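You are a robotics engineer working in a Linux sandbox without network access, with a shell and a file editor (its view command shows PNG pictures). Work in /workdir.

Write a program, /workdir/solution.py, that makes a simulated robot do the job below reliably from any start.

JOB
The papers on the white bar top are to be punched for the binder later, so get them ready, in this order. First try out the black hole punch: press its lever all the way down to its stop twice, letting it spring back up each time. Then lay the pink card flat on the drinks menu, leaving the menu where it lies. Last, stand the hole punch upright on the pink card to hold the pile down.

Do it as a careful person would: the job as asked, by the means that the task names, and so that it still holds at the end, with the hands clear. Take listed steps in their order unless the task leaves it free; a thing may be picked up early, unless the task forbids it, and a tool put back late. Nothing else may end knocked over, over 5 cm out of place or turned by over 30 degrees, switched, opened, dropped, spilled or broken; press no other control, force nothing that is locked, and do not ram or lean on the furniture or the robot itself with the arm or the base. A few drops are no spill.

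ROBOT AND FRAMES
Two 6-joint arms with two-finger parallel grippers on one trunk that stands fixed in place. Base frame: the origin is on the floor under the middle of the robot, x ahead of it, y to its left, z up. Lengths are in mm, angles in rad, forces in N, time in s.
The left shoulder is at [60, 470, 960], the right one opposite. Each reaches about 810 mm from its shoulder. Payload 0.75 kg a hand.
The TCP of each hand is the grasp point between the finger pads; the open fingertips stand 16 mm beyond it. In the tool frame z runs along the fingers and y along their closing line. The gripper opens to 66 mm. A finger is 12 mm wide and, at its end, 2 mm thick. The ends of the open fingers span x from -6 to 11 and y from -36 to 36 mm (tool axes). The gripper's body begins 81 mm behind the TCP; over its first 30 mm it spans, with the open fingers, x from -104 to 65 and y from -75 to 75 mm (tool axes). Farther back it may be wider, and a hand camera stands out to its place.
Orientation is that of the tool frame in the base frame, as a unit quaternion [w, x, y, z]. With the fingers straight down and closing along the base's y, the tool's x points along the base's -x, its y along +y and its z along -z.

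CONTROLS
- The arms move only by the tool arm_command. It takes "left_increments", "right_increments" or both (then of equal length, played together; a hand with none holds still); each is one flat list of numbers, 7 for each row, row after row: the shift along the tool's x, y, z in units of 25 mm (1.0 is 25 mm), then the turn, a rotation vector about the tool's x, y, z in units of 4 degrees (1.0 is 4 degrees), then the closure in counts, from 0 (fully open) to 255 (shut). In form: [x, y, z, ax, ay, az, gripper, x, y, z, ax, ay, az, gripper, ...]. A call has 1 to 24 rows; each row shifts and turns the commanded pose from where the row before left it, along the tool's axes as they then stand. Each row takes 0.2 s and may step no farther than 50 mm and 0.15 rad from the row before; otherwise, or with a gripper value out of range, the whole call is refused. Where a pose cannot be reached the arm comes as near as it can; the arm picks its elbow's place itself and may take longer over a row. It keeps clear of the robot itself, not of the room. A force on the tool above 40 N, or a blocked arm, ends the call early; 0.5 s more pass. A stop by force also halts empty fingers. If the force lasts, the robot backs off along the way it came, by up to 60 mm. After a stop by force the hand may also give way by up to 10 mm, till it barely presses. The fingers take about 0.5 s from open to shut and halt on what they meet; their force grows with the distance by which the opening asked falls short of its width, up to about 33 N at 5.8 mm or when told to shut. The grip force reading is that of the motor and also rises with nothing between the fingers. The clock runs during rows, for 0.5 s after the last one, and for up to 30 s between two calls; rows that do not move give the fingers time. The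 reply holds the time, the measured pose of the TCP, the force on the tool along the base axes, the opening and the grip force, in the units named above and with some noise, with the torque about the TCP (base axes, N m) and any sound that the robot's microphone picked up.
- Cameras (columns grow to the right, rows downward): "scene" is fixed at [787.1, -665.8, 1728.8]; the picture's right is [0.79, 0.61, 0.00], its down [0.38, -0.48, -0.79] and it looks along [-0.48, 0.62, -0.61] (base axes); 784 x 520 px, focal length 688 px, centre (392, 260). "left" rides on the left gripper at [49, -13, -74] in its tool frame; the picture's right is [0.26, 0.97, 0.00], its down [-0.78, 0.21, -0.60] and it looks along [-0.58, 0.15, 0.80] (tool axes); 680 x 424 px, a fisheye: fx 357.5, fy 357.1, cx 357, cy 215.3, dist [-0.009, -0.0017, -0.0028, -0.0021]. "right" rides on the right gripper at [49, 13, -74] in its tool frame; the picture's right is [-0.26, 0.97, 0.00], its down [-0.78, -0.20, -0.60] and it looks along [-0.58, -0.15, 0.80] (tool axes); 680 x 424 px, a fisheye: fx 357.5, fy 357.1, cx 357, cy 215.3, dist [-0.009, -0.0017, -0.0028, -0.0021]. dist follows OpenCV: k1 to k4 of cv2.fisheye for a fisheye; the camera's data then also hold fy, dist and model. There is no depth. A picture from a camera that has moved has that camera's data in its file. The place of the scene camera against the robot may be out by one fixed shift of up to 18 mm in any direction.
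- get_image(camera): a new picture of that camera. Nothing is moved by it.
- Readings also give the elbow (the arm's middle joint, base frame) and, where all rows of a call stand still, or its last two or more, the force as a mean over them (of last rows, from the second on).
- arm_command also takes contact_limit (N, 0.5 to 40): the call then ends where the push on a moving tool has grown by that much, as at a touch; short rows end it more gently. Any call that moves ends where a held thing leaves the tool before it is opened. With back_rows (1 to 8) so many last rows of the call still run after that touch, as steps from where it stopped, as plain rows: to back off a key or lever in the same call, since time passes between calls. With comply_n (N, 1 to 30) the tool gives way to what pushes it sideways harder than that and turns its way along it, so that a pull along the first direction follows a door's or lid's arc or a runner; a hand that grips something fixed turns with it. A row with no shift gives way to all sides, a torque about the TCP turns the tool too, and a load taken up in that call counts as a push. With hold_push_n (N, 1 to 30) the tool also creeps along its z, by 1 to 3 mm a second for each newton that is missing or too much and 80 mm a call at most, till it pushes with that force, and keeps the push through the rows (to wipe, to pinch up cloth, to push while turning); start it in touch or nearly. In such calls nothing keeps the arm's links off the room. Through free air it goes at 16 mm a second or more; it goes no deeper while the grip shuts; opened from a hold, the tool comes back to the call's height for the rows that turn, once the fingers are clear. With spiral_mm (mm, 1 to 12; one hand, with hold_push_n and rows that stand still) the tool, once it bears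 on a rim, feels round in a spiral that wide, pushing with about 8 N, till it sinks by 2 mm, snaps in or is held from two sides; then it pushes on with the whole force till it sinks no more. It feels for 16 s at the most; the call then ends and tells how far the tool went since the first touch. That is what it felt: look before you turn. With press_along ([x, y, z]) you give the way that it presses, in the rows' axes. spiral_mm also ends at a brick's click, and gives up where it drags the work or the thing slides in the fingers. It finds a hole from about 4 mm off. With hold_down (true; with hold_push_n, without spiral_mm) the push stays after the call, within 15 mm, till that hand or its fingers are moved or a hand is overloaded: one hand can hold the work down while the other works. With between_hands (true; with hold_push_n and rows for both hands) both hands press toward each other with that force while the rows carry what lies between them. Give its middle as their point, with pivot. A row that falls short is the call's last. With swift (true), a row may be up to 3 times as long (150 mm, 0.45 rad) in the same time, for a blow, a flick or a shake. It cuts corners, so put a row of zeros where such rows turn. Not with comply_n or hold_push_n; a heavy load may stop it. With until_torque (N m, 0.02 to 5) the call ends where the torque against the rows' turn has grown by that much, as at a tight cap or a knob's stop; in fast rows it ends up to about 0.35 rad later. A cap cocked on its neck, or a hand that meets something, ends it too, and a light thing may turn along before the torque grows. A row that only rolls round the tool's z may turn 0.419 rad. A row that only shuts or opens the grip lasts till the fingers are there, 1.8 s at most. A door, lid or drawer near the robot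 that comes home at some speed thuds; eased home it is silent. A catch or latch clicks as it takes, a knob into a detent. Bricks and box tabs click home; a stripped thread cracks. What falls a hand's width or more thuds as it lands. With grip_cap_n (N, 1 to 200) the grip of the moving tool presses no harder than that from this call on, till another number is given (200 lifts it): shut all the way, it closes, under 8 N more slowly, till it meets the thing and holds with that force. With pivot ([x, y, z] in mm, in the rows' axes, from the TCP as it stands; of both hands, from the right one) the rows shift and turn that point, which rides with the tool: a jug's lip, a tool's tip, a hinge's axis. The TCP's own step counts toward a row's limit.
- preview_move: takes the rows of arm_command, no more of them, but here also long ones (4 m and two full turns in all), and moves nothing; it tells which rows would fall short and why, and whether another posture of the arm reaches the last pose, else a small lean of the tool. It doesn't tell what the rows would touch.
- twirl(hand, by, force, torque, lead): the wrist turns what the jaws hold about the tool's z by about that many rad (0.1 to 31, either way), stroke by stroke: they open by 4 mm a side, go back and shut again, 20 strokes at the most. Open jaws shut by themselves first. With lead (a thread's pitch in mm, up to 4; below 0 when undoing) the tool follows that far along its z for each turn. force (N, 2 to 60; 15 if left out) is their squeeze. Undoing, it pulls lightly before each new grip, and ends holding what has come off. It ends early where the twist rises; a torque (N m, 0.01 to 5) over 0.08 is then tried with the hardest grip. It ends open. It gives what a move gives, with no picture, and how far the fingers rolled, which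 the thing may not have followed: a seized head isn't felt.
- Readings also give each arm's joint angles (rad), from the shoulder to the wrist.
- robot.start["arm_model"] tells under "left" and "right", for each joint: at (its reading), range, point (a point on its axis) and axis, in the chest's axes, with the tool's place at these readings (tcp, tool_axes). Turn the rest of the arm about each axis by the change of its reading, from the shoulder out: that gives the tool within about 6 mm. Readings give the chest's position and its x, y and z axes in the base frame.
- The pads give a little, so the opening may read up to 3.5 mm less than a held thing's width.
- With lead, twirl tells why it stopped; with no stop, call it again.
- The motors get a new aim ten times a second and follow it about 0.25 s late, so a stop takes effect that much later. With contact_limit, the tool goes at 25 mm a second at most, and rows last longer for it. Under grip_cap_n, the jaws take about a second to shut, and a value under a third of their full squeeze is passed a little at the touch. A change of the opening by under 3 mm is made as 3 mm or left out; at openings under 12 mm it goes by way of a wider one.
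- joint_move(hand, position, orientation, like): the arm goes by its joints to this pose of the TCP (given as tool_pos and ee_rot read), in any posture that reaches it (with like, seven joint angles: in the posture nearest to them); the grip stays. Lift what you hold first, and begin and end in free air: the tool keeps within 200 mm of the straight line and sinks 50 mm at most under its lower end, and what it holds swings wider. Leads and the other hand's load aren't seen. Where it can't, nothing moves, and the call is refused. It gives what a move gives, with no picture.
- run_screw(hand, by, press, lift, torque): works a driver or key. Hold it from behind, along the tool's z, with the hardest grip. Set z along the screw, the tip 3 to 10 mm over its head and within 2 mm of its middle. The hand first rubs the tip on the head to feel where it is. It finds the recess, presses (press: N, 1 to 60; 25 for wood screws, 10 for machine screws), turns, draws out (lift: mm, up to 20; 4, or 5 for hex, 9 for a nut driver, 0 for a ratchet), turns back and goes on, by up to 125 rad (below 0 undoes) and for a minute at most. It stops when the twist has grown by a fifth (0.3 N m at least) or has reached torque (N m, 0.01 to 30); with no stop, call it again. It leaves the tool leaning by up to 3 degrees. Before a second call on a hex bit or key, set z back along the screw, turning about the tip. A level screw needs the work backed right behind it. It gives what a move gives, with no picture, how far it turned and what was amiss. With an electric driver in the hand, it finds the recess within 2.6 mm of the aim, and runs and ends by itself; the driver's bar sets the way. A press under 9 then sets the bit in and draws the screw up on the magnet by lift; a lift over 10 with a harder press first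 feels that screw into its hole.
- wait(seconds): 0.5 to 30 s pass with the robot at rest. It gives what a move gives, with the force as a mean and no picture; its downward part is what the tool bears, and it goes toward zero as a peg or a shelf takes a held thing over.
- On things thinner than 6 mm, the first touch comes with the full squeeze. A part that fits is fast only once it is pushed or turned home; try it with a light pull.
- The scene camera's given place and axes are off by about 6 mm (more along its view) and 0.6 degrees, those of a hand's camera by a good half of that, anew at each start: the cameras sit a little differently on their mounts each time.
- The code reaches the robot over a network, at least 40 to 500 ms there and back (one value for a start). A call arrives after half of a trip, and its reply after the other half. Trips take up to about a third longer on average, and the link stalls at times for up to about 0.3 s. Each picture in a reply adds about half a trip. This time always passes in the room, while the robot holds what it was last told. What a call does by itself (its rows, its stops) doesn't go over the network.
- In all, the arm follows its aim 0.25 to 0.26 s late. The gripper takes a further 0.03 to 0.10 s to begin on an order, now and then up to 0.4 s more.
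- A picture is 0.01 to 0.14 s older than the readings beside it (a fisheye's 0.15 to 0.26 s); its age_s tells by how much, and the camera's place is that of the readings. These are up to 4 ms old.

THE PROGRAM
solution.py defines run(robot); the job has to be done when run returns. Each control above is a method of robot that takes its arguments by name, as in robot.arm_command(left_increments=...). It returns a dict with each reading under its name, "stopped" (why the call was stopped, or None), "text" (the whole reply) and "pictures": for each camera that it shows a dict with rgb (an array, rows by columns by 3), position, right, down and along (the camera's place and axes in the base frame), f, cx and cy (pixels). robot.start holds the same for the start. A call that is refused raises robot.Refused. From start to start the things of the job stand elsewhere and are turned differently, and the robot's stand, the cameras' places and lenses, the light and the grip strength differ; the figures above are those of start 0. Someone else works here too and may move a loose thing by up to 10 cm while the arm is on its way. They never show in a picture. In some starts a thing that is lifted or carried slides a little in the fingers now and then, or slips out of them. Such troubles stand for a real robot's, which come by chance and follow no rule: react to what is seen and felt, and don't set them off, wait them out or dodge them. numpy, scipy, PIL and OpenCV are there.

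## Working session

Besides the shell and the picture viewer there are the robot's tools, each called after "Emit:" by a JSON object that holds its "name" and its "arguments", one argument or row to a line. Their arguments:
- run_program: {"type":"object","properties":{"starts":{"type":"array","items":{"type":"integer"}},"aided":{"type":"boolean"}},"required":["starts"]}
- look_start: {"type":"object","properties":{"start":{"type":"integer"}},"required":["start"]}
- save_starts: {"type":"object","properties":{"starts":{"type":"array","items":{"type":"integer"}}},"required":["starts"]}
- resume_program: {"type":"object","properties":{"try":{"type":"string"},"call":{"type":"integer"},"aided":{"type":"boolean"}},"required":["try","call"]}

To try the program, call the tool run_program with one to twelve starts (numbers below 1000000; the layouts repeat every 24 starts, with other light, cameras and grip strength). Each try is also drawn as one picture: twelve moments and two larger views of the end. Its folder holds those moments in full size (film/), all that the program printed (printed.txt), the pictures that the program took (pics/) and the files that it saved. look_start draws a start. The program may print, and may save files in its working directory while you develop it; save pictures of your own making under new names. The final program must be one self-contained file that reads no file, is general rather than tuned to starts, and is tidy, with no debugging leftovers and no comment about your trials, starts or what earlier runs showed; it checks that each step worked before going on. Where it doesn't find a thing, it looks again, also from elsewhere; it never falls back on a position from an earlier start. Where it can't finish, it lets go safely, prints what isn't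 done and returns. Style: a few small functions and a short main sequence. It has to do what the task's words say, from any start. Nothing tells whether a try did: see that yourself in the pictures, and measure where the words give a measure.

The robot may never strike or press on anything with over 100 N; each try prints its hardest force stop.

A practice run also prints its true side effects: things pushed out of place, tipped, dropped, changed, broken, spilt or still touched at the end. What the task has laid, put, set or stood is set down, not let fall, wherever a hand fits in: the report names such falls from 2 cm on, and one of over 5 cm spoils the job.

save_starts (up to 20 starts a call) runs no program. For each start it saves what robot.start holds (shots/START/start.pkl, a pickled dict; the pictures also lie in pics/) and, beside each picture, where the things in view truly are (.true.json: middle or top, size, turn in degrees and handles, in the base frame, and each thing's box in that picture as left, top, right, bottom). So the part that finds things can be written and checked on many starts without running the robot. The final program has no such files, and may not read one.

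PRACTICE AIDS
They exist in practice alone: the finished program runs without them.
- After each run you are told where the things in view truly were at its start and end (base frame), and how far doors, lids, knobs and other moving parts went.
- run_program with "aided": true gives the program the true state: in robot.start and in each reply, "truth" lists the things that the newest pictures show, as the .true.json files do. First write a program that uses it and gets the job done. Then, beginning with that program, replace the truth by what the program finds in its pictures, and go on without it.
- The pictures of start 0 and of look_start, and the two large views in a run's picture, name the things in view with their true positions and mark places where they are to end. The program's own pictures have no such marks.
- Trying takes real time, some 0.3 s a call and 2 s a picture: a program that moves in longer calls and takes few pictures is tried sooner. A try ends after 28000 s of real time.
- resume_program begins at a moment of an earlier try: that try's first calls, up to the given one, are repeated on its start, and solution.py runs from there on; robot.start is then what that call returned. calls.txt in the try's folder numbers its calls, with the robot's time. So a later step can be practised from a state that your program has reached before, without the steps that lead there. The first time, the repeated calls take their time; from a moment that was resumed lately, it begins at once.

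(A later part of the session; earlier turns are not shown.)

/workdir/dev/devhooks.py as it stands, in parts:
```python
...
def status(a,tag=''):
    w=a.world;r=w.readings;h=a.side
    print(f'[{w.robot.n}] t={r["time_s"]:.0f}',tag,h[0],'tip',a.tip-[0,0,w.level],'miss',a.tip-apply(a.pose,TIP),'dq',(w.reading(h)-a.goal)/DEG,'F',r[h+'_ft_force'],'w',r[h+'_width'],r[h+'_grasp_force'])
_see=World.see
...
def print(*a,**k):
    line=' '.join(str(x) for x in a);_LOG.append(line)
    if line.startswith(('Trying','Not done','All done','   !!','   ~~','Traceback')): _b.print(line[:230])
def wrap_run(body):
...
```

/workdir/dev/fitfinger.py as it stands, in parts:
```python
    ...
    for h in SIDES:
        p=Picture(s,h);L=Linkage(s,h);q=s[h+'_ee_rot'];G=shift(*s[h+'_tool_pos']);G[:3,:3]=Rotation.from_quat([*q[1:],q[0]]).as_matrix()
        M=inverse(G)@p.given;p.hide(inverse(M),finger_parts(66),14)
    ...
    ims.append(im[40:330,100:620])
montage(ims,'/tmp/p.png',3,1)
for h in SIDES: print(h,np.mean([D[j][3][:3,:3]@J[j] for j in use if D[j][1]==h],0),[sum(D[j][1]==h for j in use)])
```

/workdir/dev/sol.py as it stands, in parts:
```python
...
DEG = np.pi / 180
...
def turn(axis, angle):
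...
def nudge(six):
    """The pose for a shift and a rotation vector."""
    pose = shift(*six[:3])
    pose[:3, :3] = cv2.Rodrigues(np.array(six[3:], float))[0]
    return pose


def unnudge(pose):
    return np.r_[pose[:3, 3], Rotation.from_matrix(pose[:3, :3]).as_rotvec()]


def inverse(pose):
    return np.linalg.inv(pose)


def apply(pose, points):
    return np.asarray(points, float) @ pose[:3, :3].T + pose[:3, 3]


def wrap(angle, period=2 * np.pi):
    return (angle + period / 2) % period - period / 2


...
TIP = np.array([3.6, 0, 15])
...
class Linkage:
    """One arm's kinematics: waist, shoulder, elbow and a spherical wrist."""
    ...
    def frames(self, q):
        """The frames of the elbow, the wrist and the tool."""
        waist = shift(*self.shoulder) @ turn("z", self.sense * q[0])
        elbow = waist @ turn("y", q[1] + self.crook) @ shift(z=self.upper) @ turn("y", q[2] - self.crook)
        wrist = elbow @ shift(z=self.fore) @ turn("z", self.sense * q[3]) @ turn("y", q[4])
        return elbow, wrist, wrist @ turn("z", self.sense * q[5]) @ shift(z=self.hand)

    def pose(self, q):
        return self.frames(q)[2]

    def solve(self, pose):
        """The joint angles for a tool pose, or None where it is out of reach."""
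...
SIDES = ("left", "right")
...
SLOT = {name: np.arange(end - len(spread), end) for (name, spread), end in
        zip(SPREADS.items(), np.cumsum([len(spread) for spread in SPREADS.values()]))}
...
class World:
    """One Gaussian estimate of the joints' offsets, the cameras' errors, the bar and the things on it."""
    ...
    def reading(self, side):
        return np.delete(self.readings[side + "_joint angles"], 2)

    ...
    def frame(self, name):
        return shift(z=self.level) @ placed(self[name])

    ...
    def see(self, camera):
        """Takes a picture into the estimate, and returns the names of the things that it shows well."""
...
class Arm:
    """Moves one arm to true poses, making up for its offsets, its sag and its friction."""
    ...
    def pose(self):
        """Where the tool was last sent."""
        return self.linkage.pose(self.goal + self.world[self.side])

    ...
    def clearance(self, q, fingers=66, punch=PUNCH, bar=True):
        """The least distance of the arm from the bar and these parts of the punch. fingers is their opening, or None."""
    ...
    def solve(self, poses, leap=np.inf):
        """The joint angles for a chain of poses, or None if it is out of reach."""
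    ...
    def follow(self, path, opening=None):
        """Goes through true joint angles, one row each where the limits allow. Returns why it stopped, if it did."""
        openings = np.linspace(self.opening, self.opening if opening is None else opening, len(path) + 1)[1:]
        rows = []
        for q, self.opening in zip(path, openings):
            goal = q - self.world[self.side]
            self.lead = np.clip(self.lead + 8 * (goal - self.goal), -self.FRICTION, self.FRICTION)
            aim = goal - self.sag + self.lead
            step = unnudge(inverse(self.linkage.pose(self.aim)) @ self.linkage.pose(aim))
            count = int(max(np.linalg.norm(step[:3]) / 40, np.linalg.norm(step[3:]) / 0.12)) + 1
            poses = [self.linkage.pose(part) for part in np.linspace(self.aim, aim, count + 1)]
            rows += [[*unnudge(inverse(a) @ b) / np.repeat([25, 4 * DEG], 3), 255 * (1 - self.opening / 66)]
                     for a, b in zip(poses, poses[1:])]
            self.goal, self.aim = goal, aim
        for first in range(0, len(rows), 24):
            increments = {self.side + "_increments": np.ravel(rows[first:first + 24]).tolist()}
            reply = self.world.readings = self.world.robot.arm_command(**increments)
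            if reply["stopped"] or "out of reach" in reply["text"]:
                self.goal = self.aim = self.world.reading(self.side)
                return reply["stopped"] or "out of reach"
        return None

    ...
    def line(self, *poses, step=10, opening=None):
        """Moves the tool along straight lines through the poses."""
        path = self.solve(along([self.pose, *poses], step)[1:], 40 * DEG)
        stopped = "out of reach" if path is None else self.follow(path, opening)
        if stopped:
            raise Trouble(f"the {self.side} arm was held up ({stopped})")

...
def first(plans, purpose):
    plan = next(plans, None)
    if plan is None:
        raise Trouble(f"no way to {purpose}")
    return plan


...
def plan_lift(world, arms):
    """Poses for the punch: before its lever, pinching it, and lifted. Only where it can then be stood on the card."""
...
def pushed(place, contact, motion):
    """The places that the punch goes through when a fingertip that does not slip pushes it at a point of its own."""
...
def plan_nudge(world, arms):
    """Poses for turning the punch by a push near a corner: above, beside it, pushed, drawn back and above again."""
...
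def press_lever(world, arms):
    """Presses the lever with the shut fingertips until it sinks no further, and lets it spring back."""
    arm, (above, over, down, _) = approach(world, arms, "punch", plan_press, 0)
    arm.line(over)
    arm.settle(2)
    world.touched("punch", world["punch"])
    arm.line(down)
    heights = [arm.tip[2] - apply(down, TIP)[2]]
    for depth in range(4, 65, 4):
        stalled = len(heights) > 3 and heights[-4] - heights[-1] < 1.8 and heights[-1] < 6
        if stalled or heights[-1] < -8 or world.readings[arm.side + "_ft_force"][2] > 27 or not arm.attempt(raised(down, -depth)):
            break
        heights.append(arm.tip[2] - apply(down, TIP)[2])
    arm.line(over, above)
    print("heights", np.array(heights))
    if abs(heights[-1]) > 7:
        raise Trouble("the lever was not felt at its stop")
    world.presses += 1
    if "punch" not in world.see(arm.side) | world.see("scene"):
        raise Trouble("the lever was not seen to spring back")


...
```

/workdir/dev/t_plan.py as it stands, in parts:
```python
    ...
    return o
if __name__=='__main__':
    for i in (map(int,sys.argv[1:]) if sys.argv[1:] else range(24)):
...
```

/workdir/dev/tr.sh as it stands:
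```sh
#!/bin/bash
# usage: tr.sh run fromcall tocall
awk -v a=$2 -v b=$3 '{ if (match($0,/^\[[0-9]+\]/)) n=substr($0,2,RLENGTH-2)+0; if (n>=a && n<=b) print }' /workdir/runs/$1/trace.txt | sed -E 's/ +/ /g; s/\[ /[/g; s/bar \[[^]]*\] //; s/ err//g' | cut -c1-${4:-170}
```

```bash
cd /workdir/dev; cat > an11.py <<'EOF'
import pickle,sys,glob
from sol import *
np.set_printoptions(suppress=True,linewidth=200,precision=2)
def jac(L,q):
    P=L.pose(q);J=[]
    for i in range(6):
        d=np.zeros(6);d[i]=1e-5;Q=L.pose(q+d)
        J.append(np.r_[(Q[:3,3]-P[:3,3])/1000,Rotation.from_matrix(Q[:3,:3]@P[:3,:3].T).as_rotvec()]/1e-5)
    return np.array(J).T
def records(run):
    s,log=pickle.load(open(f'/workdir/runs/{run}/log.pkl','rb'))[:2];out=[]
    L={h:Linkage(s,h) for h in SIDES};q={h:np.delete(s[h+'_joint angles'],2) for h in SIDES};cmd={h:L[h].pose(q[h]) for h in SIDES}
    sg={h:np.zeros(6) for h in SIDES};aim=dict(q)
    for i,(n,k,r) in enumerate(log):
        if n!='arm_command': continue
        h='left' if 'left_increments' in k else 'right';rows=np.reshape(k[h+'_increments'],(-1,7));L[h].low[:]=-9;L[h].high[:]=9
        qn=np.delete(r[h+'_joint angles'],2);path=[aim[h]]
        for row in rows:
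            cmd[h]=cmd[h]@nudge(row[:6]*np.repeat([25,4*DEG],3));path.append(L[h].solve(cmd[h]))
        if r['stopped'] or any(p is None for p in path): cmd[h]=L[h].pose(qn);aim[h]=qn;q[h]=qn;continue
        path=np.array(path);aim[h]=path[-1]
        # recent travel of each joint since its last reversal
        run_=np.zeros(6)
        for j in range(6):
            d=np.diff(path[:,j])[::-1];d=d[np.abs(d)>1e-5]
            if len(d):
                e=np.argmax(np.sign(d)!=np.sign(d[0])) if np.any(np.sign(d)!=np.sign(d[0])) else len(d);run_[j]=d[:e].sum()
        tau=jac(L[h],qn).T@np.r_[r[h+'_ft_force'],r[h+'_moment']]
        el,wr,tl=L[h].frames(qn);rad=lambda P:np.hypot(*(P[:2,3]-L[h].shoulder[:2]))/1000
        out.append(dict(call=i+1,h=h,q=qn,err=(aim[h]-qn)/DEG,run=run_/DEG,tau=tau,F=np.array(r[h+'_ft_force']),w=r[h+'_width'],g=r[h+'_grasp_force'],z=tl[2,3]-1035,re=rad(el),rw=rad(wr),rt=rad(tl)))
        q[h]=qn
    return out
if __name__=='__main__':
  for run in sys.argv[1:]:
    R=records(run)
    for h in SIDES:
        S=[r for r in R if r['h']==h and r['w']>30];print(run,h,len(S))
        for j in range(6):
            T=[r for r in S if abs(r['run'][j])>4]
            if len(T)<8: continue
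            sg=np.array([np.sign(r['run'][j]) for r in T]);e=np.array([r['err'][j] for r in T]);t=np.array([r['tau'][j] for r in T])
            G=np.array([r['rw'] if j==1 else r['rw']-r['re'] if j==2 else r['rt']-r['rw'] for r in T])
            A=np.column_stack([np.ones(len(T)),G,sg,sg*G]) if j in (1,2) else np.column_stack([np.ones(len(T)),sg])
            ce=np.linalg.lstsq(A,e,rcond=None)[0];ct=np.linalg.lstsq(A,t,rcond=None)[0]
            print('  j',j,len(T),'err',ce,'rms',np.std(e-A@ce).round(2),'| tau',ct,'rms',np.std(t-A@ct).round(2),'k',np.polyfit(e,t,1))
EOF
export OMP_NUM_THREADS=1; python3 an11.py 008_start0 008_start9 008_start5
```

```text
008_start0 left 141
  j 0 110 err [ 1.62 -0.89] rms 0.79 | tau [-0.1  -0.38] rms 1.16 k [ 0.25 -0.58]
  j 1 102 err [-0.95  0.69 -0.58  3.88] rms 0.68 | tau [-0.83  4.66  0.69 -0.99] rms 2.03 k [0.15 1.01]
  j 2 104 err [ 12.02 -44.11 -12.7   49.03] rms 0.99 | tau [-1.56 10.83 -4.23  3.75] rms 2.55 k [-0.63  0.98]
  j 3 90 err [-0.82 -0.37] rms 0.64 | tau [-0.04  0.01] rms 0.22 k [-0.03 -0.06]
  j 4 105 err [0.31 0.56] rms 0.61 | tau [ 1.78 -0.81] rms 3.43 k [-0.98  2.08]
  j 5 120 err [1.01 0.68] rms 0.8 | tau [ 0.02 -0.01] rms 0.03 k [-0.01  0.03]
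008_start0 right 110
  j 0 73 err [-0.28  0.16] rms 0.2 | tau [ 0.14 -0.78] rms 1.24 k [-0.97 -0.16]
  j 1 88 err [ 0.93 -4.61  0.19  1.96] rms 0.31 | tau [ 0.09 -0.34 -1.    6.26] rms 1.29 k [1.39 1.31]
  j 2 82 err [ 0.55 -3.21 -1.08  5.52] rms 0.69 | tau [ -5.43  19.72   3.25 -30.51] rms 1.4 k [-2.31 -0.7 ]
  j 3 75 err [0.47 0.26] rms 0.22 | tau [ 0.05 -0.13] rms 0.34 k [-0.38  0.22]
  j 4 65 err [0.07 0.36] rms 0.44 | tau [0.05 1.25] rms 3.69 k [0.3  0.39]
  j 5 95 err [0.13 0.25] rms 0.26 | tau [-0.   -0.02] rms 0.03 k [-0.03  0.  ]
008_start9 left 31
  j 0 15 err [-0.13  0.09] rms 0.2 | tau [ 0.26 -0.51] rms 1.58 k [1.   0.51]
  j 1 16 err [ 0.26 -3.98 -0.07  2.24] rms 0.17 | tau [-4.56 13.25 -3.09  6.75] rms 2.05 k [-0.01  1.16]
  j 2 17 err [ 2.99 -7.35 -2.58 10.03] rms 0.34 | tau [ 4.13 -9.34 -8.64 16.5 ] rms 1.77 k [-2.13  2.94]
  j 3 13 err [0.39 0.11] rms 0.22 | tau [ 0.07 -0.01] rms 0.29 k [-0.2   0.15]
  j 4 14 err [-0.56  0.32] rms 0.33 | tau [ 2.58 -1.71] rms 3.63 k [-6.71 -1.07]
  j 5 17 err [ 0.06 -0.02] rms 0.29 | tau [-0.02 -0.02] rms 0.03 k [ 0.   -0.02]
008_start9 right 25
  j 0 18 err [-0.39  0.14] rms 0.14 | tau [0.28 0.16] rms 0.92 k [0.61 0.5 ]
  j 1 14 err [ 0.51 -3.91 -0.52  3.6 ] rms 0.21 | tau [-1.26  4.58 -1.77  7.98] rms 0.47 k [1.17 1.43]
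  j 2 17 err [ 0.72 -2.15 -0.89  4.94] rms 0.46 | tau [  0.01   1.07  -2.01 -10.24] rms 0.7 k [-4.04  0.62]
  j 3 18 err [0.21 0.25] rms 0.26 | tau [ 0.06 -0.13] rms 0.53 k [-0.38  0.13]
  j 4 16 err [-0.37  0.43] rms 0.28 | tau [ 1.56 -1.98] rms 3.32 k [-2.02  0.38]
  j 5 19 err [-0.11  0.27] rms 0.23 | tau [-0.01 -0.03] rms 0.02 k [-0.07 -0.02]
008_start5 left 12
  j 0 9 err [-0.22  0.04] rms 0.25 | tau [ 0.16 -0.23] rms 1.24 k [0.33 0.31]
  j 1 11 err [ 1.88 -7.22  1.2  -0.2 ] rms 0.29 | tau [-1.47  4.68 -2.17  9.17] rms 0.36 k [1.21 1.54]
  j 2 11 err [ 0.87 -2.26 -1.05  5.06] rms 0.62 | tau [  6.05 -21.76  -9.15  15.62] rms 0.5 k [-1.97  1.08]
  j 3 9 err [0.39 0.19] rms 0.22 | tau [-0.1  -0.16] rms 0.25 k [-0.69  0.16]
  j 4 10 err [-0.22  0.4 ] rms 0.34 | tau [ 2.64 -3.08] rms 2.6 k [-4.82  1.14]
  j 5 10 err [0.1  0.05] rms 0.27 | tau [ 0.01 -0.01] rms 0.02 k [-0.01  0.01]
008_start5 right 25
  j 0 12 err [-0.23  0.1 ] rms 0.24 | tau [ 0.47 -0.5 ] rms 0.84 k [0.68 0.82]
  j 1 10 err [ 0.12 -2.93 -0.09  1.95] rms 0.2 | tau [-2.42  7.14 -3.13 10.9 ] rms 0.45 k [0.8  1.04]
  j 2 14 err [-0.07  1.42  0.54 -1.46] rms 0.57 | tau [ -4.58  18.38   3.08 -27.43] rms 1.64 k [-2.67  1.52]
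  j 3 13 err [0.39 0.14] rms 0.29 | tau [-0.22  0.12] rms 0.39 k [ 0.54 -0.43]
  j 4 13 err [-0.22  0.41] rms 0.31 | tau [ 0.89 -1.11] rms 3.3 k [-2.74  0.31]
  j 5 15 err [-0.1   0.08] rms 0.16 | tau [ 0.   -0.02] rms 0.04 k [-0.13 -0.01]
```

```bash
cd /workdir/dev; python3 - <<'EOF'
import pickle
for run,a,b in (('008_start9',150,180),('008_start7',140,168),('008_start0',125,145),('008_start1',150,169),('008_start2',170,197)):
    s,log=pickle.load(open(f'/workdir/runs/{run}/log.pkl','rb'))[:2]
    print(run)
    for i,(n,k,r) in enumerate(log):
        if a<=i+1<=b and n=='get_image' and k['camera']=='scene':
            print('  ',i+1,*[f"{t['name'][:10]} {t['centre']} {t.get('yaw')} t{t.get('tilt')}" for t in r['truth'] if t['name'] in ('hole punch','booking card','laminated drinks menu')])
EOF
```

```text
008_start9
   158 booking ca [512.0, -87.0, 1037.0] -13.0 t0 laminated  [506.0, -100.0, 1036.0] 168.0 t0 hole punch [534.0, 117.0, 1054.0] 131.0 t0
   169 booking ca [508.0, -119.0, 1037.0] -17.0 t0 laminated  [506.0, -120.0, 1036.0] 169.0 t0 hole punch [511.0, -82.0, 1075.0] 159.0 t7
   178 booking ca [512.0, -125.0, 1038.0] -17.0 t2 laminated  [506.0, -120.0, 1035.0] 169.0 t0 hole punch [513.0, -87.0, 1057.0] 158.0 t2
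008_start7
   153 booking ca [435.0, -188.0, 1037.0] -165.0 t0 laminated  [450.0, -176.0, 1036.0] -95.0 t0 hole punch [433.0, -189.0, 1077.0] 16.0 t2
   155 booking ca [435.0, -188.0, 1037.0] -165.0 t0 laminated  [450.0, -176.0, 1036.0] -95.0 t0 hole punch [514.0, -179.0, 1077.0] -3.0 t2
   167 booking ca [436.0, -187.0, 1039.0] -165.0 t2 laminated  [450.0, -176.0, 1035.0] -95.0 t0 hole punch [518.0, -179.0, 1056.0] -4.0 t2
008_start0
   134 booking ca [528.0, -91.0, 1037.0] -39.0 t0 laminated  [512.0, -102.0, 1036.0] 89.0 t0 hole punch [529.0, -91.0, 1081.0] -129.0 t0
   144 booking ca [503.0, -30.0, 1037.0] -91.0 t1 laminated  [512.0, -102.0, 1035.0] 89.0 t0 hole punch [493.0, -25.0, 1057.0] 178.0 t1
008_start1
   158 booking ca [533.0, 30.0, 1037.0] 37.0 t0 laminated  [545.0, 31.0, 1036.0] -80.0 t0 hole punch [535.0, 30.0, 1081.0] -94.0 t0
008_start2
   175 booking ca [519.0, 5.0, 1037.0] 70.0 t0 laminated  [512.0, 3.0, 1036.0] -175.0 t0 hole punch [536.0, 349.0, 1054.0] 8.0 t0
   185 booking ca [519.0, 5.0, 1037.0] 70.0 t0 laminated  [512.0, 3.0, 1036.0] -175.0 t0 hole punch [518.0, 7.0, 1081.0] -53.0 t7
```

```bash
cd /workdir/dev; cat > an12.py <<'EOF'
import pickle,sys
from sol import *
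from scipy.optimize import least_squares
np.set_printoptions(suppress=True,linewidth=200,precision=2)
for run,stop,end in (('008_start0',135,400),('008_start1',140,169)):
    s,log=pickle.load(open(f'/workdir/runs/{run}/log.pkl','rb'))[:2];h='left';L=Linkage(s,h);L.low[:]=-9;L.high[:]=9
    print(log[stop-1][2]['text'][:900])
    q0=np.delete(log[stop-1][2][h+'_joint angles'],2);M=L.pose(q0);print('FK',M[:3,3],log[stop-1][2][h+'_tool_pos'])
    rel=np.eye(4);D=[]
    for n,k,r in log[stop:end]:
        if n=='arm_command' and h+'_increments' in k:
            if r['stopped']: break
            for row in np.reshape(k[h+'_increments'],(-1,7)): rel=rel@nudge(row[:6]*np.repeat([25,4*DEG],3))
            if r[h+'_width']>30: D.append((rel.copy(),np.delete(r[h+'_joint angles'],2)))
    def res(x):
        o=[]
        for R,q in D:
            a=L.solve(nudge([0,0,0,0,0,0])@M@nudge(x)@R)
            o.append((a-q)/DEG-[0,-1.1,-0.3,0.3,-0.1,0] if a is not None else np.full(6,3.))
        return np.ravel(o)
    f=least_squares(res,np.zeros(6),x_scale=[1,1,1,.01,.01,.01],loss='soft_l1')
    print(run,len(D),'rms before',res(np.zeros(6)).std(),'after',f.fun.std(),'delta mm (base)',M[:3,:3]@f.x[:3],'rot deg (base)',M[:3,:3]@f.x[3:]/DEG)
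    # commanded before the stop
    if run=='008_start0':
        cmd=L.pose(np.delete(s[h+'_joint angles'],2))
        for i,(n,k,r) in enumerate(log[:stop]):
            if n=='arm_command' and h+'_increments' in k:
                for j,row in enumerate(np.reshape(k[h+'_increments'],(-1,7))):
                    cmd=cmd@nudge(row[:6]*np.repeat([25,4*DEG],3))
                    if i==stop-1 and j<5: u=unnudge(inverse(M)@cmd);print(' row',j+1,M[:3,:3]@u[:3],M[:3,:3]@u[3:]/DEG)
EOF
python3 an12.py
```

```text
time_s: 238.0
left_tool_pos: [481.0, -89.7, 1107.8]
left_ee_rot: [0.493, 0.684, 0.412, 0.344]
left_ft_force: [-13.3, 27.8, -8.0]
left_moment: [0.08, 0.03, 0.22]
left_width: 9.0
left_grasp_force: 32.4
left_joint angles: [1.1, 0.712, 0.0, 0.81, -1.091, 0.749, -0.466]
left_elbow: [170.1, 255.0, 1148.0]
right_tool_pos: [262.9, -468.4, 1195.1]
right_ee_rot: [0.081, 0.0, 0.997, 0.006]
right_ft_force: [1.4, -0.9, 4.4]
right_moment: [0.08, 0.4, 0.03]
right_width: 65.9
right_grasp_force: 0.2
right_joint angles: [-0.005, -0.508, 0.0, 1.59, 0.014, 1.899, -0.002]
right_elbow: [-34.1, -469.1, 1251.1]
left joints allow a turn about the tool's z of: [2.443, -3.491]
chest position: [-0.1, -0.1, 959.9]
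chest axes: [[1.0, 0.0, 0.0], [0.0, 1.0, 0.0], [0.0, 0.0, 1.0]]
stops so far: 1, the hardest at 40 N
stopped in row 4 (left hand): the force on the tool passed its limit at 40 N (the readings are from afte
FK [ 480.42  -90.09 1107.31] [481.0, -89.7, 1107.8]
008_start0 81 rms before 1.2602719093100627 after 0.5827262002462756 delta mm (base) [-0.02  1.71 19.14] rot deg (base) [-1.69 -0.92 -0.38]
 row 1 [ 1.61 11.37 54.73] [-3.98 -2.32 -0.25]
 row 2 [-10.     8.88  54.35] [-4.   -2.24 -0.57]
 row 3 [-21.6    6.4   53.98] [-4.01 -2.16 -0.88]
 row 4 [-33.19   3.92  53.64] [-4.03 -2.09 -1.2 ]
 row 5 [-44.78   1.44  53.3 ] [-4.04 -2.01 -1.51]
time_s: 245.5
left_tool_pos: [517.4, 75.8, 1141.4]
left_ee_rot: [0.004, -0.627, 0.711, -0.318]
left_ft_force: [-21.3, 17.3, -17.1]
left_moment: [-0.11, -0.33, 0.05]
left_width: 44.1
left_grasp_force: 0.0
left_joint angles: [0.681, 0.553, 0.0, 0.618, 0.096, 1.33, 2.133]
left_elbow: [222.0, 339.2, 1183.9]
right_tool_pos: [260.6, -470.0, 1196.7]
right_ee_rot: [0.085, 0.002, 0.996, 0.003]
right_ft_force: [0.3, -1.2, -0.1]
right_moment: [0.05, 0.03, 0.01]
right_width: 64.2
right_grasp_force: 0.0
right_joint angles: [-0.007, -0.518, 0.0, 1.59, 0.007, 1.899, 0.0]
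right_elbow: [-37.1, -468.9, 1249.9]
left joints allow a turn about the tool's z of: [5.061, -0.873]
chest position: [-0.1, -0.2, 960.1]
chest axes: [[1.0, 0.0, 0.0], [0.0, 1.0, 0.0], [0.0, 0.0, 1.0]]
stops so far: 2, the hardest at 40 N
stopped in row 4 (left hand): the force on the tool passed its limit at 40 N (the readings are from
FK [ 517.3    75.5  1141.35] [517.4, 75.8, 1141.4]
008_start1 17 rms before 0.781698464512158 after 0.5618816131695678 delta mm (base) [-0.76 -1.53  6.34] rot deg (base) [-1.06  0.01 -0.02]
```

```bash
cd /workdir/dev; cat > an13.py <<'EOF'
from an11 import *
import matplotlib;matplotlib.use('Agg');import matplotlib.pyplot as plt
fig,ax=plt.subplots(2,3,figsize=(15,9));ax=ax.ravel()
ALL=[]
for run in ['007_start3','008_start0','008_start1','008_start2','008_start5','008_start7','008_start9']:
    R=records(run)
    if run=='008_start0': R=[r for r in R if r['h']=='right' or r['call']<135]
    if run=='008_start1': R=[r for r in R if r['h']=='right' or r['call']<139]
    R=[r for r in R if r['w']>30 or r['z']>100 or 5<r['w']<12];ALL+=R
    e=np.array([r['q'][2]/DEG for r in R]);F=np.array([np.linalg.norm(r['F']) for r in R]);ld=np.array([5<r['w']<12 for r in R])
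    ax[0].plot(e[~ld],F[~ld],'.',label=run);ax[0].plot(e[ld],F[ld],'k+')
for j,a in ((0,1),(1,2),(2,3),(3,4),(4,5)):
    T=[r for r in ALL if abs(r['run'][j])>3]
    for sg,c in ((1,'r'),(-1,'b')):
      for ld,m in ((0,'.'),(1,'x')):
        U=[r for r in T if np.sign(r['run'][j])==sg and (5<r['w']<12)==ld]
        G=[r['rw'] if j<2 else (r['rw']-r['re']) if j==2 else np.sin(r['q'][3])*np.sin(r['q'][4]) if j==3 else r['rt']-r['rw'] for r in U]
        ax[a].plot(G,[r['err'][j] for r in U],c+m)
    ax[a].set_title(f'err j{j}');ax[a].grid()
ax[0].legend();ax[0].grid();plt.tight_layout();plt.savefig('/tmp/p.png',dpi=80)
EOF
python3 an13.py
```

```text
Traceback (most recent call last):
  File "/workdir/dev/an13.py", line 2, in <module>
    import matplotlib;matplotlib.use('Agg');import matplotlib.pyplot as plt
    ^^^^^^^^^^^^^^^^^
ModuleNotFoundError: No module named 'matplotlib'
```

View /tmp/p.png

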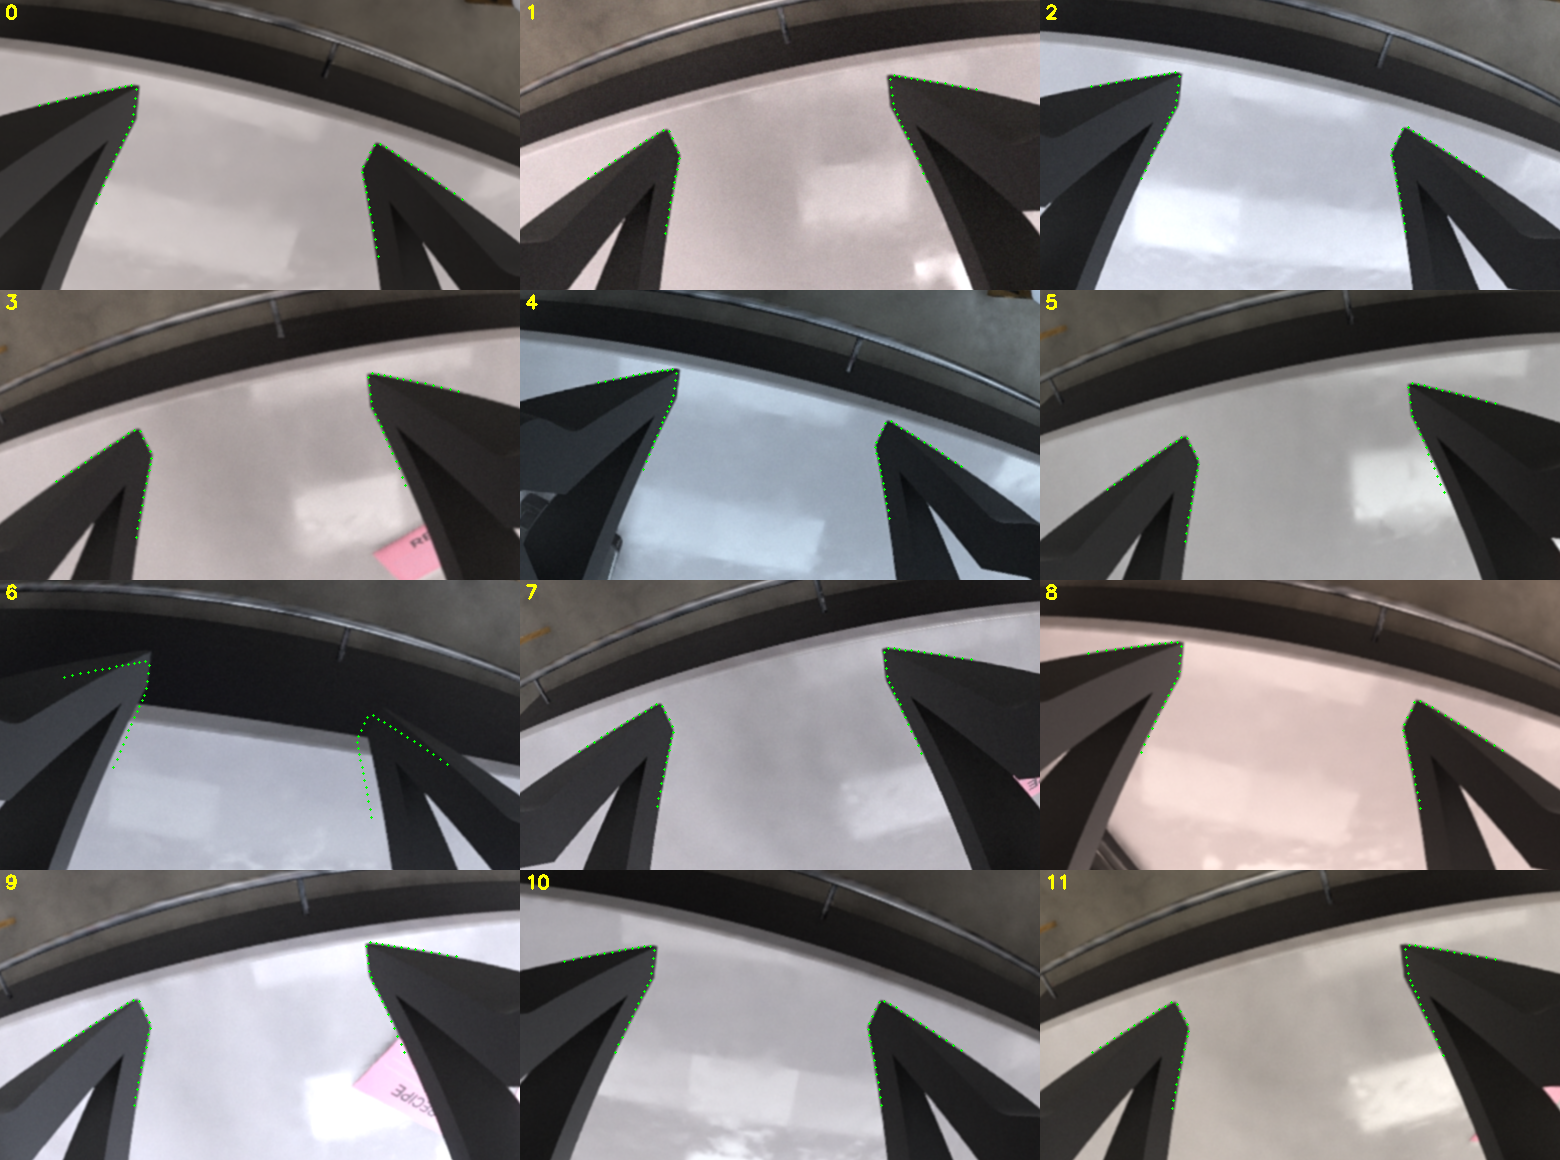

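```bash
cd /workdir/dev; cat > plot.py <<'EOF'
import cv2,numpy as np
COL={'r':(0,0,220),'b':(220,80,0),'k':(0,0,0),'g':(0,160,0),'m':(200,0,200),'c':(180,180,0),'y':(0,160,220)}
def panel(series,title,W=420,H=320):
    im=np.full((H,W,3),255,np.uint8);X=np.concatenate([np.array(s[0],float) for s in series]);Y=np.concatenate([np.array(s[1],float) for s in series])
    x0,x1,y0,y1=X.min(),X.max()+1e-9,Y.min(),Y.max()+1e-9
    P=lambda x,y:(int(45+(x-x0)/(x1-x0)*(W-60)),int(H-25-(y-y0)/(y1-y0)*(H-45)))
    for lo,hi,ax in ((x0,x1,0),(y0,y1,1)):
        st=10**np.floor(np.log10((hi-lo)/2));st*=2 if (hi-lo)/st>9 else 1
        for v in np.arange(np.ceil(lo/st)*st,hi,st):
            a,b=(P(v,y0),P(v,y1)) if ax==0 else (P(x0,v),P(x1,v));cv2.line(im,a,b,(220,)*3)
            cv2.putText(im,f'{v:.3g}' if abs(v)>1e-9 else '0',(a[0]-10,H-8) if ax==0 else (2,a[1]+4),0,0.38,(0,0,0))
    for xs,ys,c in series:
        for x,y in zip(xs,ys): cv2.circle(im,P(x,y),2,COL[c],-1)
    cv2.putText(im,title,(50,14),0,0.5,(0,0,0));return im
def save(panels,path,cols=3):
    while len(panels)%cols: panels.append(np.full_like(panels[0],255))
    cv2.imwrite(path,np.vstack([np.hstack(panels[i:i+cols]) for i in range(0,len(panels),cols)]))
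EOF
cat > an13.py <<'EOF'
from an11 import *
from plot import *
ALL=[];S=[]
for run,c in zip(['007_start3','008_start0','008_start1','008_start2','008_start5','008_start7','008_start9'],'rbgmcyr'):
    R=records(run)
    if run=='008_start0': R=[r for r in R if r['h']=='right' or r['call']<135]
    if run=='008_start1': R=[r for r in R if r['h']=='right' or r['call']<139]
    R=[r for r in R if r['w']>30 or r['z']>100 or 5<r['w']<12];ALL+=R
    e=np.array([r['q'][2]/DEG for r in R]);F=np.array([np.linalg.norm(r['F']) for r in R]);ld=np.array([5<r['w']<12 for r in R])
    S+=[(e[~ld],F[~ld],c),(e[ld],F[ld],'k')]
P=[panel(S,'|F| vs elbow')]
for j in range(5):
    T=[r for r in ALL if abs(r['run'][j])>3];S=[]
    for sg,cs in ((1,'rm'),(-1,'bk')):
      for ld in (0,1):
        U=[r for r in T if np.sign(r['run'][j])==sg and (5<r['w']<12)==ld]
        G=[r['rw'] if j<2 else (r['rw']-r['re']) if j==2 else np.sin(r['q'][3])*np.sin(r['q'][4]) if j==3 else r['rt']-r['rw'] for r in U]
        S.append((G,[r['err'][j] for r in U],cs[ld]))
    P.append(panel(S,f'aim-q j{j}'))
save(P,'/tmp/plot1.png');pickle.dump(ALL,open('/tmp/all.pkl','wb'))
EOF
python3 an13.py
```

```text
(no output)
```

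View /tmp/plot1.png

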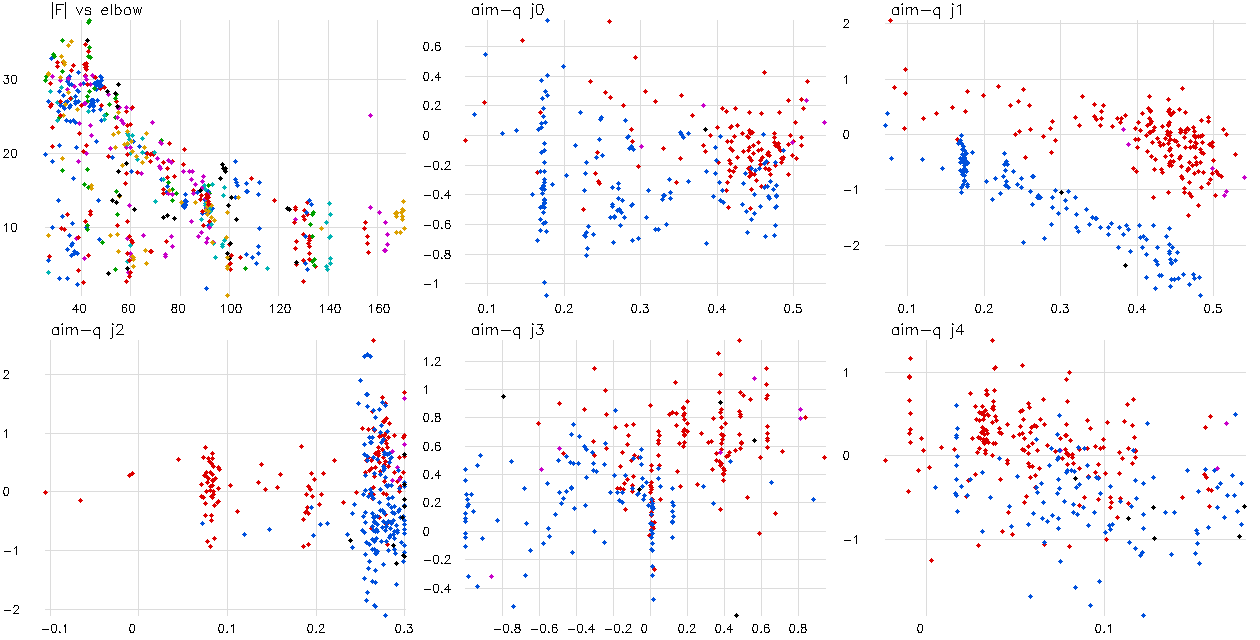

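```bash
cd /workdir/dev; cat > rp.py <<'EOF'
"""restore the world as it was before a logged see()"""
import pickle,types
from sol import *
import sol
np.set_printoptions(suppress=True,linewidth=200,precision=1)
NAMES={'punch':'hole punch','card':'booking card','menu':'laminated drinks menu'}
def load(run): return pickle.load(open(f'/workdir/runs/{run}/log.pkl','rb'))
def restore(data,call):
    s,log,states=data;st=[x for x in states if x[0]==call-1][0]
    w=World(types.SimpleNamespace(start=s,get_image=lambda camera: log[call-1][2]))
    w.mean,w.cov,w.found=st[2].copy(),st[3].copy(),set(st[4]);w.unsure=set()
    if len(st)>5: w.unsure,w.held=set(st[5]),dict(st[6])
    arms=[Arm(w,h) for h in SIDES]
    for n,k,r in log[:call-1]:
        if 'left_joint angles' in r and n!='get_image': w.readings=r
    for a in arms: a.goal=a.aim=w.reading(a.side)
    T={}
    for r in [s]+[x[2] for x in log[:call]]: T.update({t['name']:t for t in r.get('truth',[])})
    return w,arms,st[1],{n:np.array([*T[m]['centre'][:2],T[m]['yaw']*DEG]) for n,m in NAMES.items() if m in T}
EOF
cat > an14.py <<'EOF'
from rp import *
import re
for run in ('008_start2','008_start5','008_start9'):
    d=load(run);calls=[int(m) for m in re.findall(r'== turn_punch t=\d+ call (\d+)',open(f'/workdir/runs/{run}/trace.txt').read())]
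    sees=[s[0]+1 for s in d[2]]
    for c in calls:
        after=[x for x in sees if x>c];w,arms,cam,T=restore(d,after[1]);a,P=first(plan_nudge(w,arms),'x')
        con=apply(inverse(w.frame('punch')),apply(P[2],TIP))[:2];mv=(P[3]-P[2])[:3,3];e=pushed(w['punch'],con,mv[:2])[-1]
        T2=restore(d,after[2])[3]
        print(run,c,'contact',con,'push',(turn('z',-w['punch'][2])[:3,:3]@mv)[:2],'az',round(wrap(np.arctan2(P[2][1,2],P[2][0,2])-w['punch'][2])/DEG),'dip',round(-np.arcsin(P[2][2,2])/DEG),'pred',(e-w['punch'])/[1,1,DEG],'true',(T2['punch']-T['punch'])/[1,1,DEG])
w,arms,cam,T=restore(load('008_start5'),121);w.see(cam)
a,P=first(plan_lift(w,arms),'x');q=a.linkage.solve(P[0]);here=a.goal+w[a.side];print(here/DEG,q/DEG,a.clearance(here),a.clearance(q))
for lean in np.arange(0,57,7)*DEG:
    corners=[here,here-[0,lean,0,0,0,0],q-[0,lean,0,0,0,0],q]
    print(round(lean/DEG),[round(min(a.clearance(p) for p in np.linspace(x,y,12))) for x,y in zip(corners,corners[1:])])
EOF
python3 an14.py; dev=1; /workdir/dev/tr.sh 008_start5 104 110 140
```

```text
008_start2 119 contact [-55.5  37. ] push [49.5 49.5] az -46 dip 65 pred [ -2.4  32.5 -32.7] true [11.  9. -7.]
008_start2 132 contact [-55.5  37. ] push [49.5 49.5] az -61 dip 65 pred [  1.6  32.5 -32.7] true [10.  6. -5.]
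008_start2 141 contact [-55.5  37. ] push [49.5 49.5] az -54 dip 65 pred [  4.8  32.2 -32.7] true [ 9.  7. -8.]
008_start2 155 contact [-41.5 -51. ] push [-29.6  63.4] az -25 dip 55 pred [-21.6  27.5 -32.2] true [ -9.  26. -17.]
008_start5 100 contact [-55.5  37. ] push [49.5 49.5] az -44 dip 65 pred [  0.9  32.5 -32.7] true [10. 11. -8.]
008_start5 111 contact [-55.5  37. ] push [49.5 49.5] az -58 dip 65 pred [  5.2  32.1 -32.7] true [13.  6. -7.]
008_start9 112 contact [55.5 37. ] push [-49.5  49.5] az -99 dip 55 pred [-29.5 -13.9  32.7] true [-13. -21.  18.]
008_start9 128 contact [55.5 37. ] push [-49.5  49.5] az -120 dip 55 pred [-24.2 -21.8  32.7] true [ -2. -22.  13.]
008_start9 137 contact [ 41.5 -51. ] push [29.6 63.4] az -158 dip 55 pred [-35.   -1.3  32.2] true [-37.  -4.  26.]
[ 9.2  1.2 70.6 25.1 91.2 95.7] [ 52.9  39.6  44.3 -73.1 120.6  12.6] 58.55135667478757 25.97712608104525
0 [59, -5, 26]
7 [59, 11, 15]
14 [59, 66, 15]
21 [59, 119, 15]
28 [59, 170, 18]
35 [59, 218, 16]
42 [59, 228, 15]
49 [59, 234, 16]
56 [59, 236, 18]
[104] t=211 see l punch [-2.7 -4. -0.5] card [-4.7 -0.6 0.1] menu [-5.4 -1.9 -0. ] lev 1040.2
[105] t=211 see s cemp punch [-2.3 -4.2 -0.5] card [-5.5 -1.9 0.1] menu [-5.2 -2.1 -0. ] lev 1040.1
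[106] t=216 line l tip [378.3 275.4 5.8] miss [0.8 1.9 -1.2] dq [-0.4 0.1 0. 0.1 0.1 -0. ] F [-0.2, -0.7, 6.6] w 0.0 17.5
[109] t=225 line l tip [356.7 344.3 89.4] miss [-2.1 0.7 0.8] dq [-0. -0.4 0.2 0.2 0.2 -0.1] F [3.4, -0.7, -7.6] w 0.0 17.4
[110] t=229 travel l tip [439.7 304.3 129.2] miss [1. 2.5 1.7] dq [-0.5 0.1 -0.3 0.3 0.2 -0.4] F [-10.8, 0.9, -8.1] w 65.9 0.1
```

```bash
cd /workdir/dev; cat > e7.py <<'EOF'
def body(robot):
    w=World(robot);a=Arm(w,'left');w.mean[SLOT['bar']]=[331,0,0];L=a.linkage
    def jm(q):
        P=L.pose(q);r=robot.joint_move(hand='left',position=P[:3,3].tolist(),orientation=np.roll(Rotation.from_matrix(P[:3,:3]).as_quat(),1).tolist(),like=np.insert(q,2,0).tolist())
        w.readings=r;a.aim=q.copy();a.goal=w.reading('left');_b.print('jm t',r['time_s'],'aim-q',((q-w.reading('left'))/DEG).round(2),r['stopped'],r['left_width'],'|',r['text'][-150:].replace('\n',' '))
    def go(q,step,ramp=False):
        n=int(np.abs(q-a.goal).max()/step)+1
        s=np.linspace(0,1,n+1)[1:]
        if ramp: s=np.linspace(0,1,int(n*1.5)+2)[1:];s=s*s*(3-2*s)
        g=a.goal.copy();st=a.follow([g+(q-g)*x for x in s]);r=w.readings
        _b.print('go',step,ramp,'t',r['time_s'],'stop',st and st[:18],'aim-q',((a.aim-w.reading('left'))/DEG).round(2),'F',r['left_ft_force'],round(np.linalg.norm(r['left_ft_force'])))
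        if st: jm(a.goal-[0,1.5*DEG,0,0,0,0])
    jm(a.home)
    for el in (35,46,55):
        A=np.array([39,26+(35-el)*.5,el,5,76,122])*DEG;B=A+np.array([-10,-22,30,0,0,0])*DEG;A2=A+[0,4*DEG,-6*DEG,0,0,0]
        _b.print('elbow',el,'z',L.pose(A2)[2,3],L.pose(B)[2,3])
        for step,ramp in ((0.1,False),(0.1,True),(0.04,True)):
            go(A2,0.06);go(A,0.04);go(B,step,ramp)
    jm(a.home);go(a.home+[0,-.1,0,0,0,0],.1)
run=wrap_run(body)
EOF
cat sol.py devhooks.py e7.py > ../solution.py
```

```text
(no output)
```

Emit:
{"name": "run_program", "arguments": {
  "starts": [1],
  "aided": true
}}

```text
start 1: the program ran to its end; ended at 75 s after 31 calls; force stops 0; side effects: none; picture: runs/009_start1/film.png
truly, at the start (base frame, mm): hole punch lever middle [623.0, 261.0, 1093.0], turned to -0.0 degrees (shut 0.0, open 16.0); booking card middle [451.0, -191.0, 1036.0], turned 22.0 degrees; laminated drinks menu middle [545.0, 31.0, 1036.0], turned -79.0 degrees; hole punch middle [633.0, 265.0, 1054.0], turned -68.0 degrees
truly, at the end (base frame, mm): hole punch lever middle [623.0, 261.0, 1093.0], turned to -0.0 degrees (shut 0.0, open 16.0); booking card middle [451.0, -191.0, 1036.0], turned 22.0 degrees; laminated drinks menu middle [545.0, 31.0, 1036.0], turned -79.0 degrees; hole punch middle [633.0, 265.0, 1054.0], turned -68.0 degrees
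truly, parts that move: hole punch lever turns from 0 (shut) to 16 (open) degrees: -0 at the start, -0 to -0 on the way, -0 at the end
.4  0.2 -0.1  0.1] F [27.0, -19.7, 19.2] 39
go 0.1 True t 19.3 stop None aim-q [-0.1 -2.2 -0.1  0.1 -0.  -0. ] F [17.2, -10.8, 14.9] 25
go 0.06 False t 22.2 stop None aim-q [ 0.1 -0.5 -0.4  0.1 -0.4 -0. ] F [-22.6, 18.5, -20.0] 35
go 0.04 False t 23.4 stop None aim-q [ 0.1 -3.1  0.7  0.2 -0.1 -0.1] F [25.0, -19.8, 17.6] 36
go 0.04 True t 28.5 stop None aim-q [-0.1 -2.1 -0.2  0.1  0.1  0.2] F [18.3, -11.5, 14.8] 26
elbow 46 z 1183.882184858308 1168.405760190561
go 0.06 False t 30.8 stop None aim-q [ 0.1 -0.  -1.3 -0.1  0.4  0.1] F [-21.0, 18.0, -19.1] 34
go 0.04 False t 32.1 stop None aim-q [ 0.1 -2.6  0.1  0.1 -0.  -0. ] F [23.9, -19.0, 15.9] 34
go 0.1 False t 34.0 stop None aim-q [-0.  -2.2  0.2  0.1 -0.   0.1] F [15.6, -9.0, 11.0] 21
go 0.06 False t 36.8 stop None aim-q [ 0.4 -0.3 -1.  -0.1  0.1  0.2] F [-21.3, 17.6, -19.1] 34
go 0.04 False t 38.1 stop None aim-q [ 0.1 -2.4 -0.2  0.1  0.2 -0.1] F [23.6, -17.8, 16.5] 34
go 0.1 True t 40.8 stop None aim-q [-0.1 -2.  -0.1  0.1  0.1 -0.1] F [15.6, -9.1, 12.4] 22
go 0.06 False t 43.7 stop None aim-q [-0.  -0.2 -1.   0.2 -0.2 -0. ] F [-20.4, 18.2, -16.2] 32
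go 0.04 False t 44.9 stop None aim-q [-0.  -2.8  0.5  0.2 -0.1 -0.1] F [22.5, -17.2, 15.4] 32
go 0.04 True t 50.0 stop None aim-q [-0.1 -2.3  0.4 -0.1 -0.   0.2] F [16.0, -9.2, 9.7] 21
elbow 55 z 1166.0178163141507 1141.4381693059106
go 0.06 False t 52.2 stop None aim-q [ 0.1 -0.2 -1.3  0.2  0.2 -0. ] F [-19.2, 16.8, -13.7] 29
go 0.04 False t 53.5 stop None aim-q [ 0.1 -2.4 -0.4  0.1  0.5 -0. ] F [21.2, -16.3, 13.7] 30
go 0.1 False t 55.4 stop None aim-q [-0.4 -2.1  0.1  0.1 -0.  -0.2] F [14.0, -8.6, 11.4] 20
go 0.06 False t 58.2 stop None aim-q [ 0.1 -0.3 -1.   0.2  0.3 -0. ] F [-20.0, 16.1, -16.3] 30
go 0.04 False t 59.5 stop None aim-q [-0.  -2.8  0.3 -0.1 -0.1 -0.1] F [20.6, -17.9, 14.7] 31
go 0.1 True t 62.2 stop None aim-q [-0.4 -1.9 -0.   0.1  0.1 -0.1] F [14.8, -9.8, 11.3] 21
go 0.06 False t 65.0 stop None aim-q [ 0.1 -0.2 -1.   0.2  0.1 -0.2] F [-19.8, 16.6, -16.6] 31
go 0.04 False t 66.4 stop None aim-q [-0.  -2.2 -0.6  0.1  0.5 -0. ] F [20.8, -16.2, 13.7] 30
go 0.04 True t 71.5 stop None aim-q [-0.4 -2.   0.1  0.3  0.1 -0.2] F [16.1, -9.3, 10.5] 21
jm t 73.9 aim-q [-0.3 -1.3  0.1  0.   0.3 -0.2] None 65.9 |  1.902, 0.002] right_elbow: [16.9, -469.9, 1262.9] chest position: [-0.1, -0.2, 960.1] chest axes: [[1.0, 0.0, 0.0], [0.0, 1.0, 0.0], [0.0, 0.0, 1.0]]
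go 0.1 False t 75.0 stop None aim-q [ 0.  -1.1 -0.2 -0.   0.3  0. ] F [10.2, -1.3, 11.2] 15
```

```bash
cd /workdir; cut -c1-200 runs/009_start1/printed.txt | grep -v '!!' | head -22
```

```text
jm t 0.8 aim-q [ 0.   0.  -0.1  0.   0.   0. ] None 65.9 |  1.901, 0.002] right_elbow: [16.9, -469.9, 1262.9] chest position: [-0.1, -0.2, 960.1] chest axes: [[1.0, 0.0, 0.0], [0.0, 1.0, 0.0], [0.0, 0
elbow 35 z 1203.8315226305044 1199.6051397861524
go 0.06 False t 9.4 stop None aim-q [ 0.1  0.5 -2.4  0.2  0.5  0.3] F [-21.2, 17.7, -17.1] 32
go 0.04 False t 10.6 stop None aim-q [-0.  -2.3 -0.6  0.1  0.3  0.1] F [12.4, -11.3, 6.3] 18
go 0.1 False t 12.5 stop None aim-q [-0.3 -2.3  0.4  0.1  0.1 -0.1] F [17.8, -10.0, 11.5] 23
go 0.06 False t 15.4 stop None aim-q [ 0.2 -0.7 -0.1 -0.1 -0.3  0.2] F [-6.5, 4.6, -2.1] 8
go 0.04 False t 16.6 stop None aim-q [ 0.1 -2.9  0.4  0.2 -0.1  0.1] F [27.0, -19.7, 19.2] 39
go 0.1 True t 19.3 stop None aim-q [-0.1 -2.2 -0.1  0.1 -0.  -0. ] F [17.2, -10.8, 14.9] 25
go 0.06 False t 22.2 stop None aim-q [ 0.1 -0.5 -0.4  0.1 -0.4 -0. ] F [-22.6, 18.5, -20.0] 35
go 0.04 False t 23.4 stop None aim-q [ 0.1 -3.1  0.7  0.2 -0.1 -0.1] F [25.0, -19.8, 17.6] 36
go 0.04 True t 28.5 stop None aim-q [-0.1 -2.1 -0.2  0.1  0.1  0.2] F [18.3, -11.5, 14.8] 26
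elbow 46 z 1183.882184858308 1168.405760190561
go 0.06 False t 30.8 stop None aim-q [ 0.1 -0.  -1.3 -0.1  0.4  0.1] F [-21.0, 18.0, -19.1] 34
go 0.04 False t 32.1 stop None aim-q [ 0.1 -2.6  0.1  0.1 -0.  -0. ] F [23.9, -19.0, 15.9] 34
go 0.1 False t 34.0 stop None aim-q [-0.  -2.2  0.2  0.1 -0.   0.1] F [15.6, -9.0, 11.0] 21
go 0.06 False t 36.8 stop None aim-q [ 0.4 -0.3 -1.  -0.1  0.1  0.2] F [-21.3, 17.6, -19.1] 34
go 0.04 False t 38.1 stop None aim-q [ 0.1 -2.4 -0.2  0.1  0.2 -0.1] F [23.6, -17.8, 16.5] 34
go 0.1 True t 40.8 stop None aim-q [-0.1 -2.  -0.1  0.1  0.1 -0.1] F [15.6, -9.1, 12.4] 22
go 0.06 False t 43.7 stop None aim-q [-0.  -0.2 -1.   0.2 -0.2 -0. ] F [-20.4, 18.2, -16.2] 32
go 0.04 False t 44.9 stop None aim-q [-0.  -2.8  0.5  0.2 -0.1 -0.1] F [22.5, -17.2, 15.4] 32
go 0.04 True t 50.0 stop None aim-q [-0.1 -2.3  0.4 -0.1 -0.   0.2] F [16.0, -9.2, 9.7] 21
elbow 55 z 1166.0178163141507 1141.4381693059106
```

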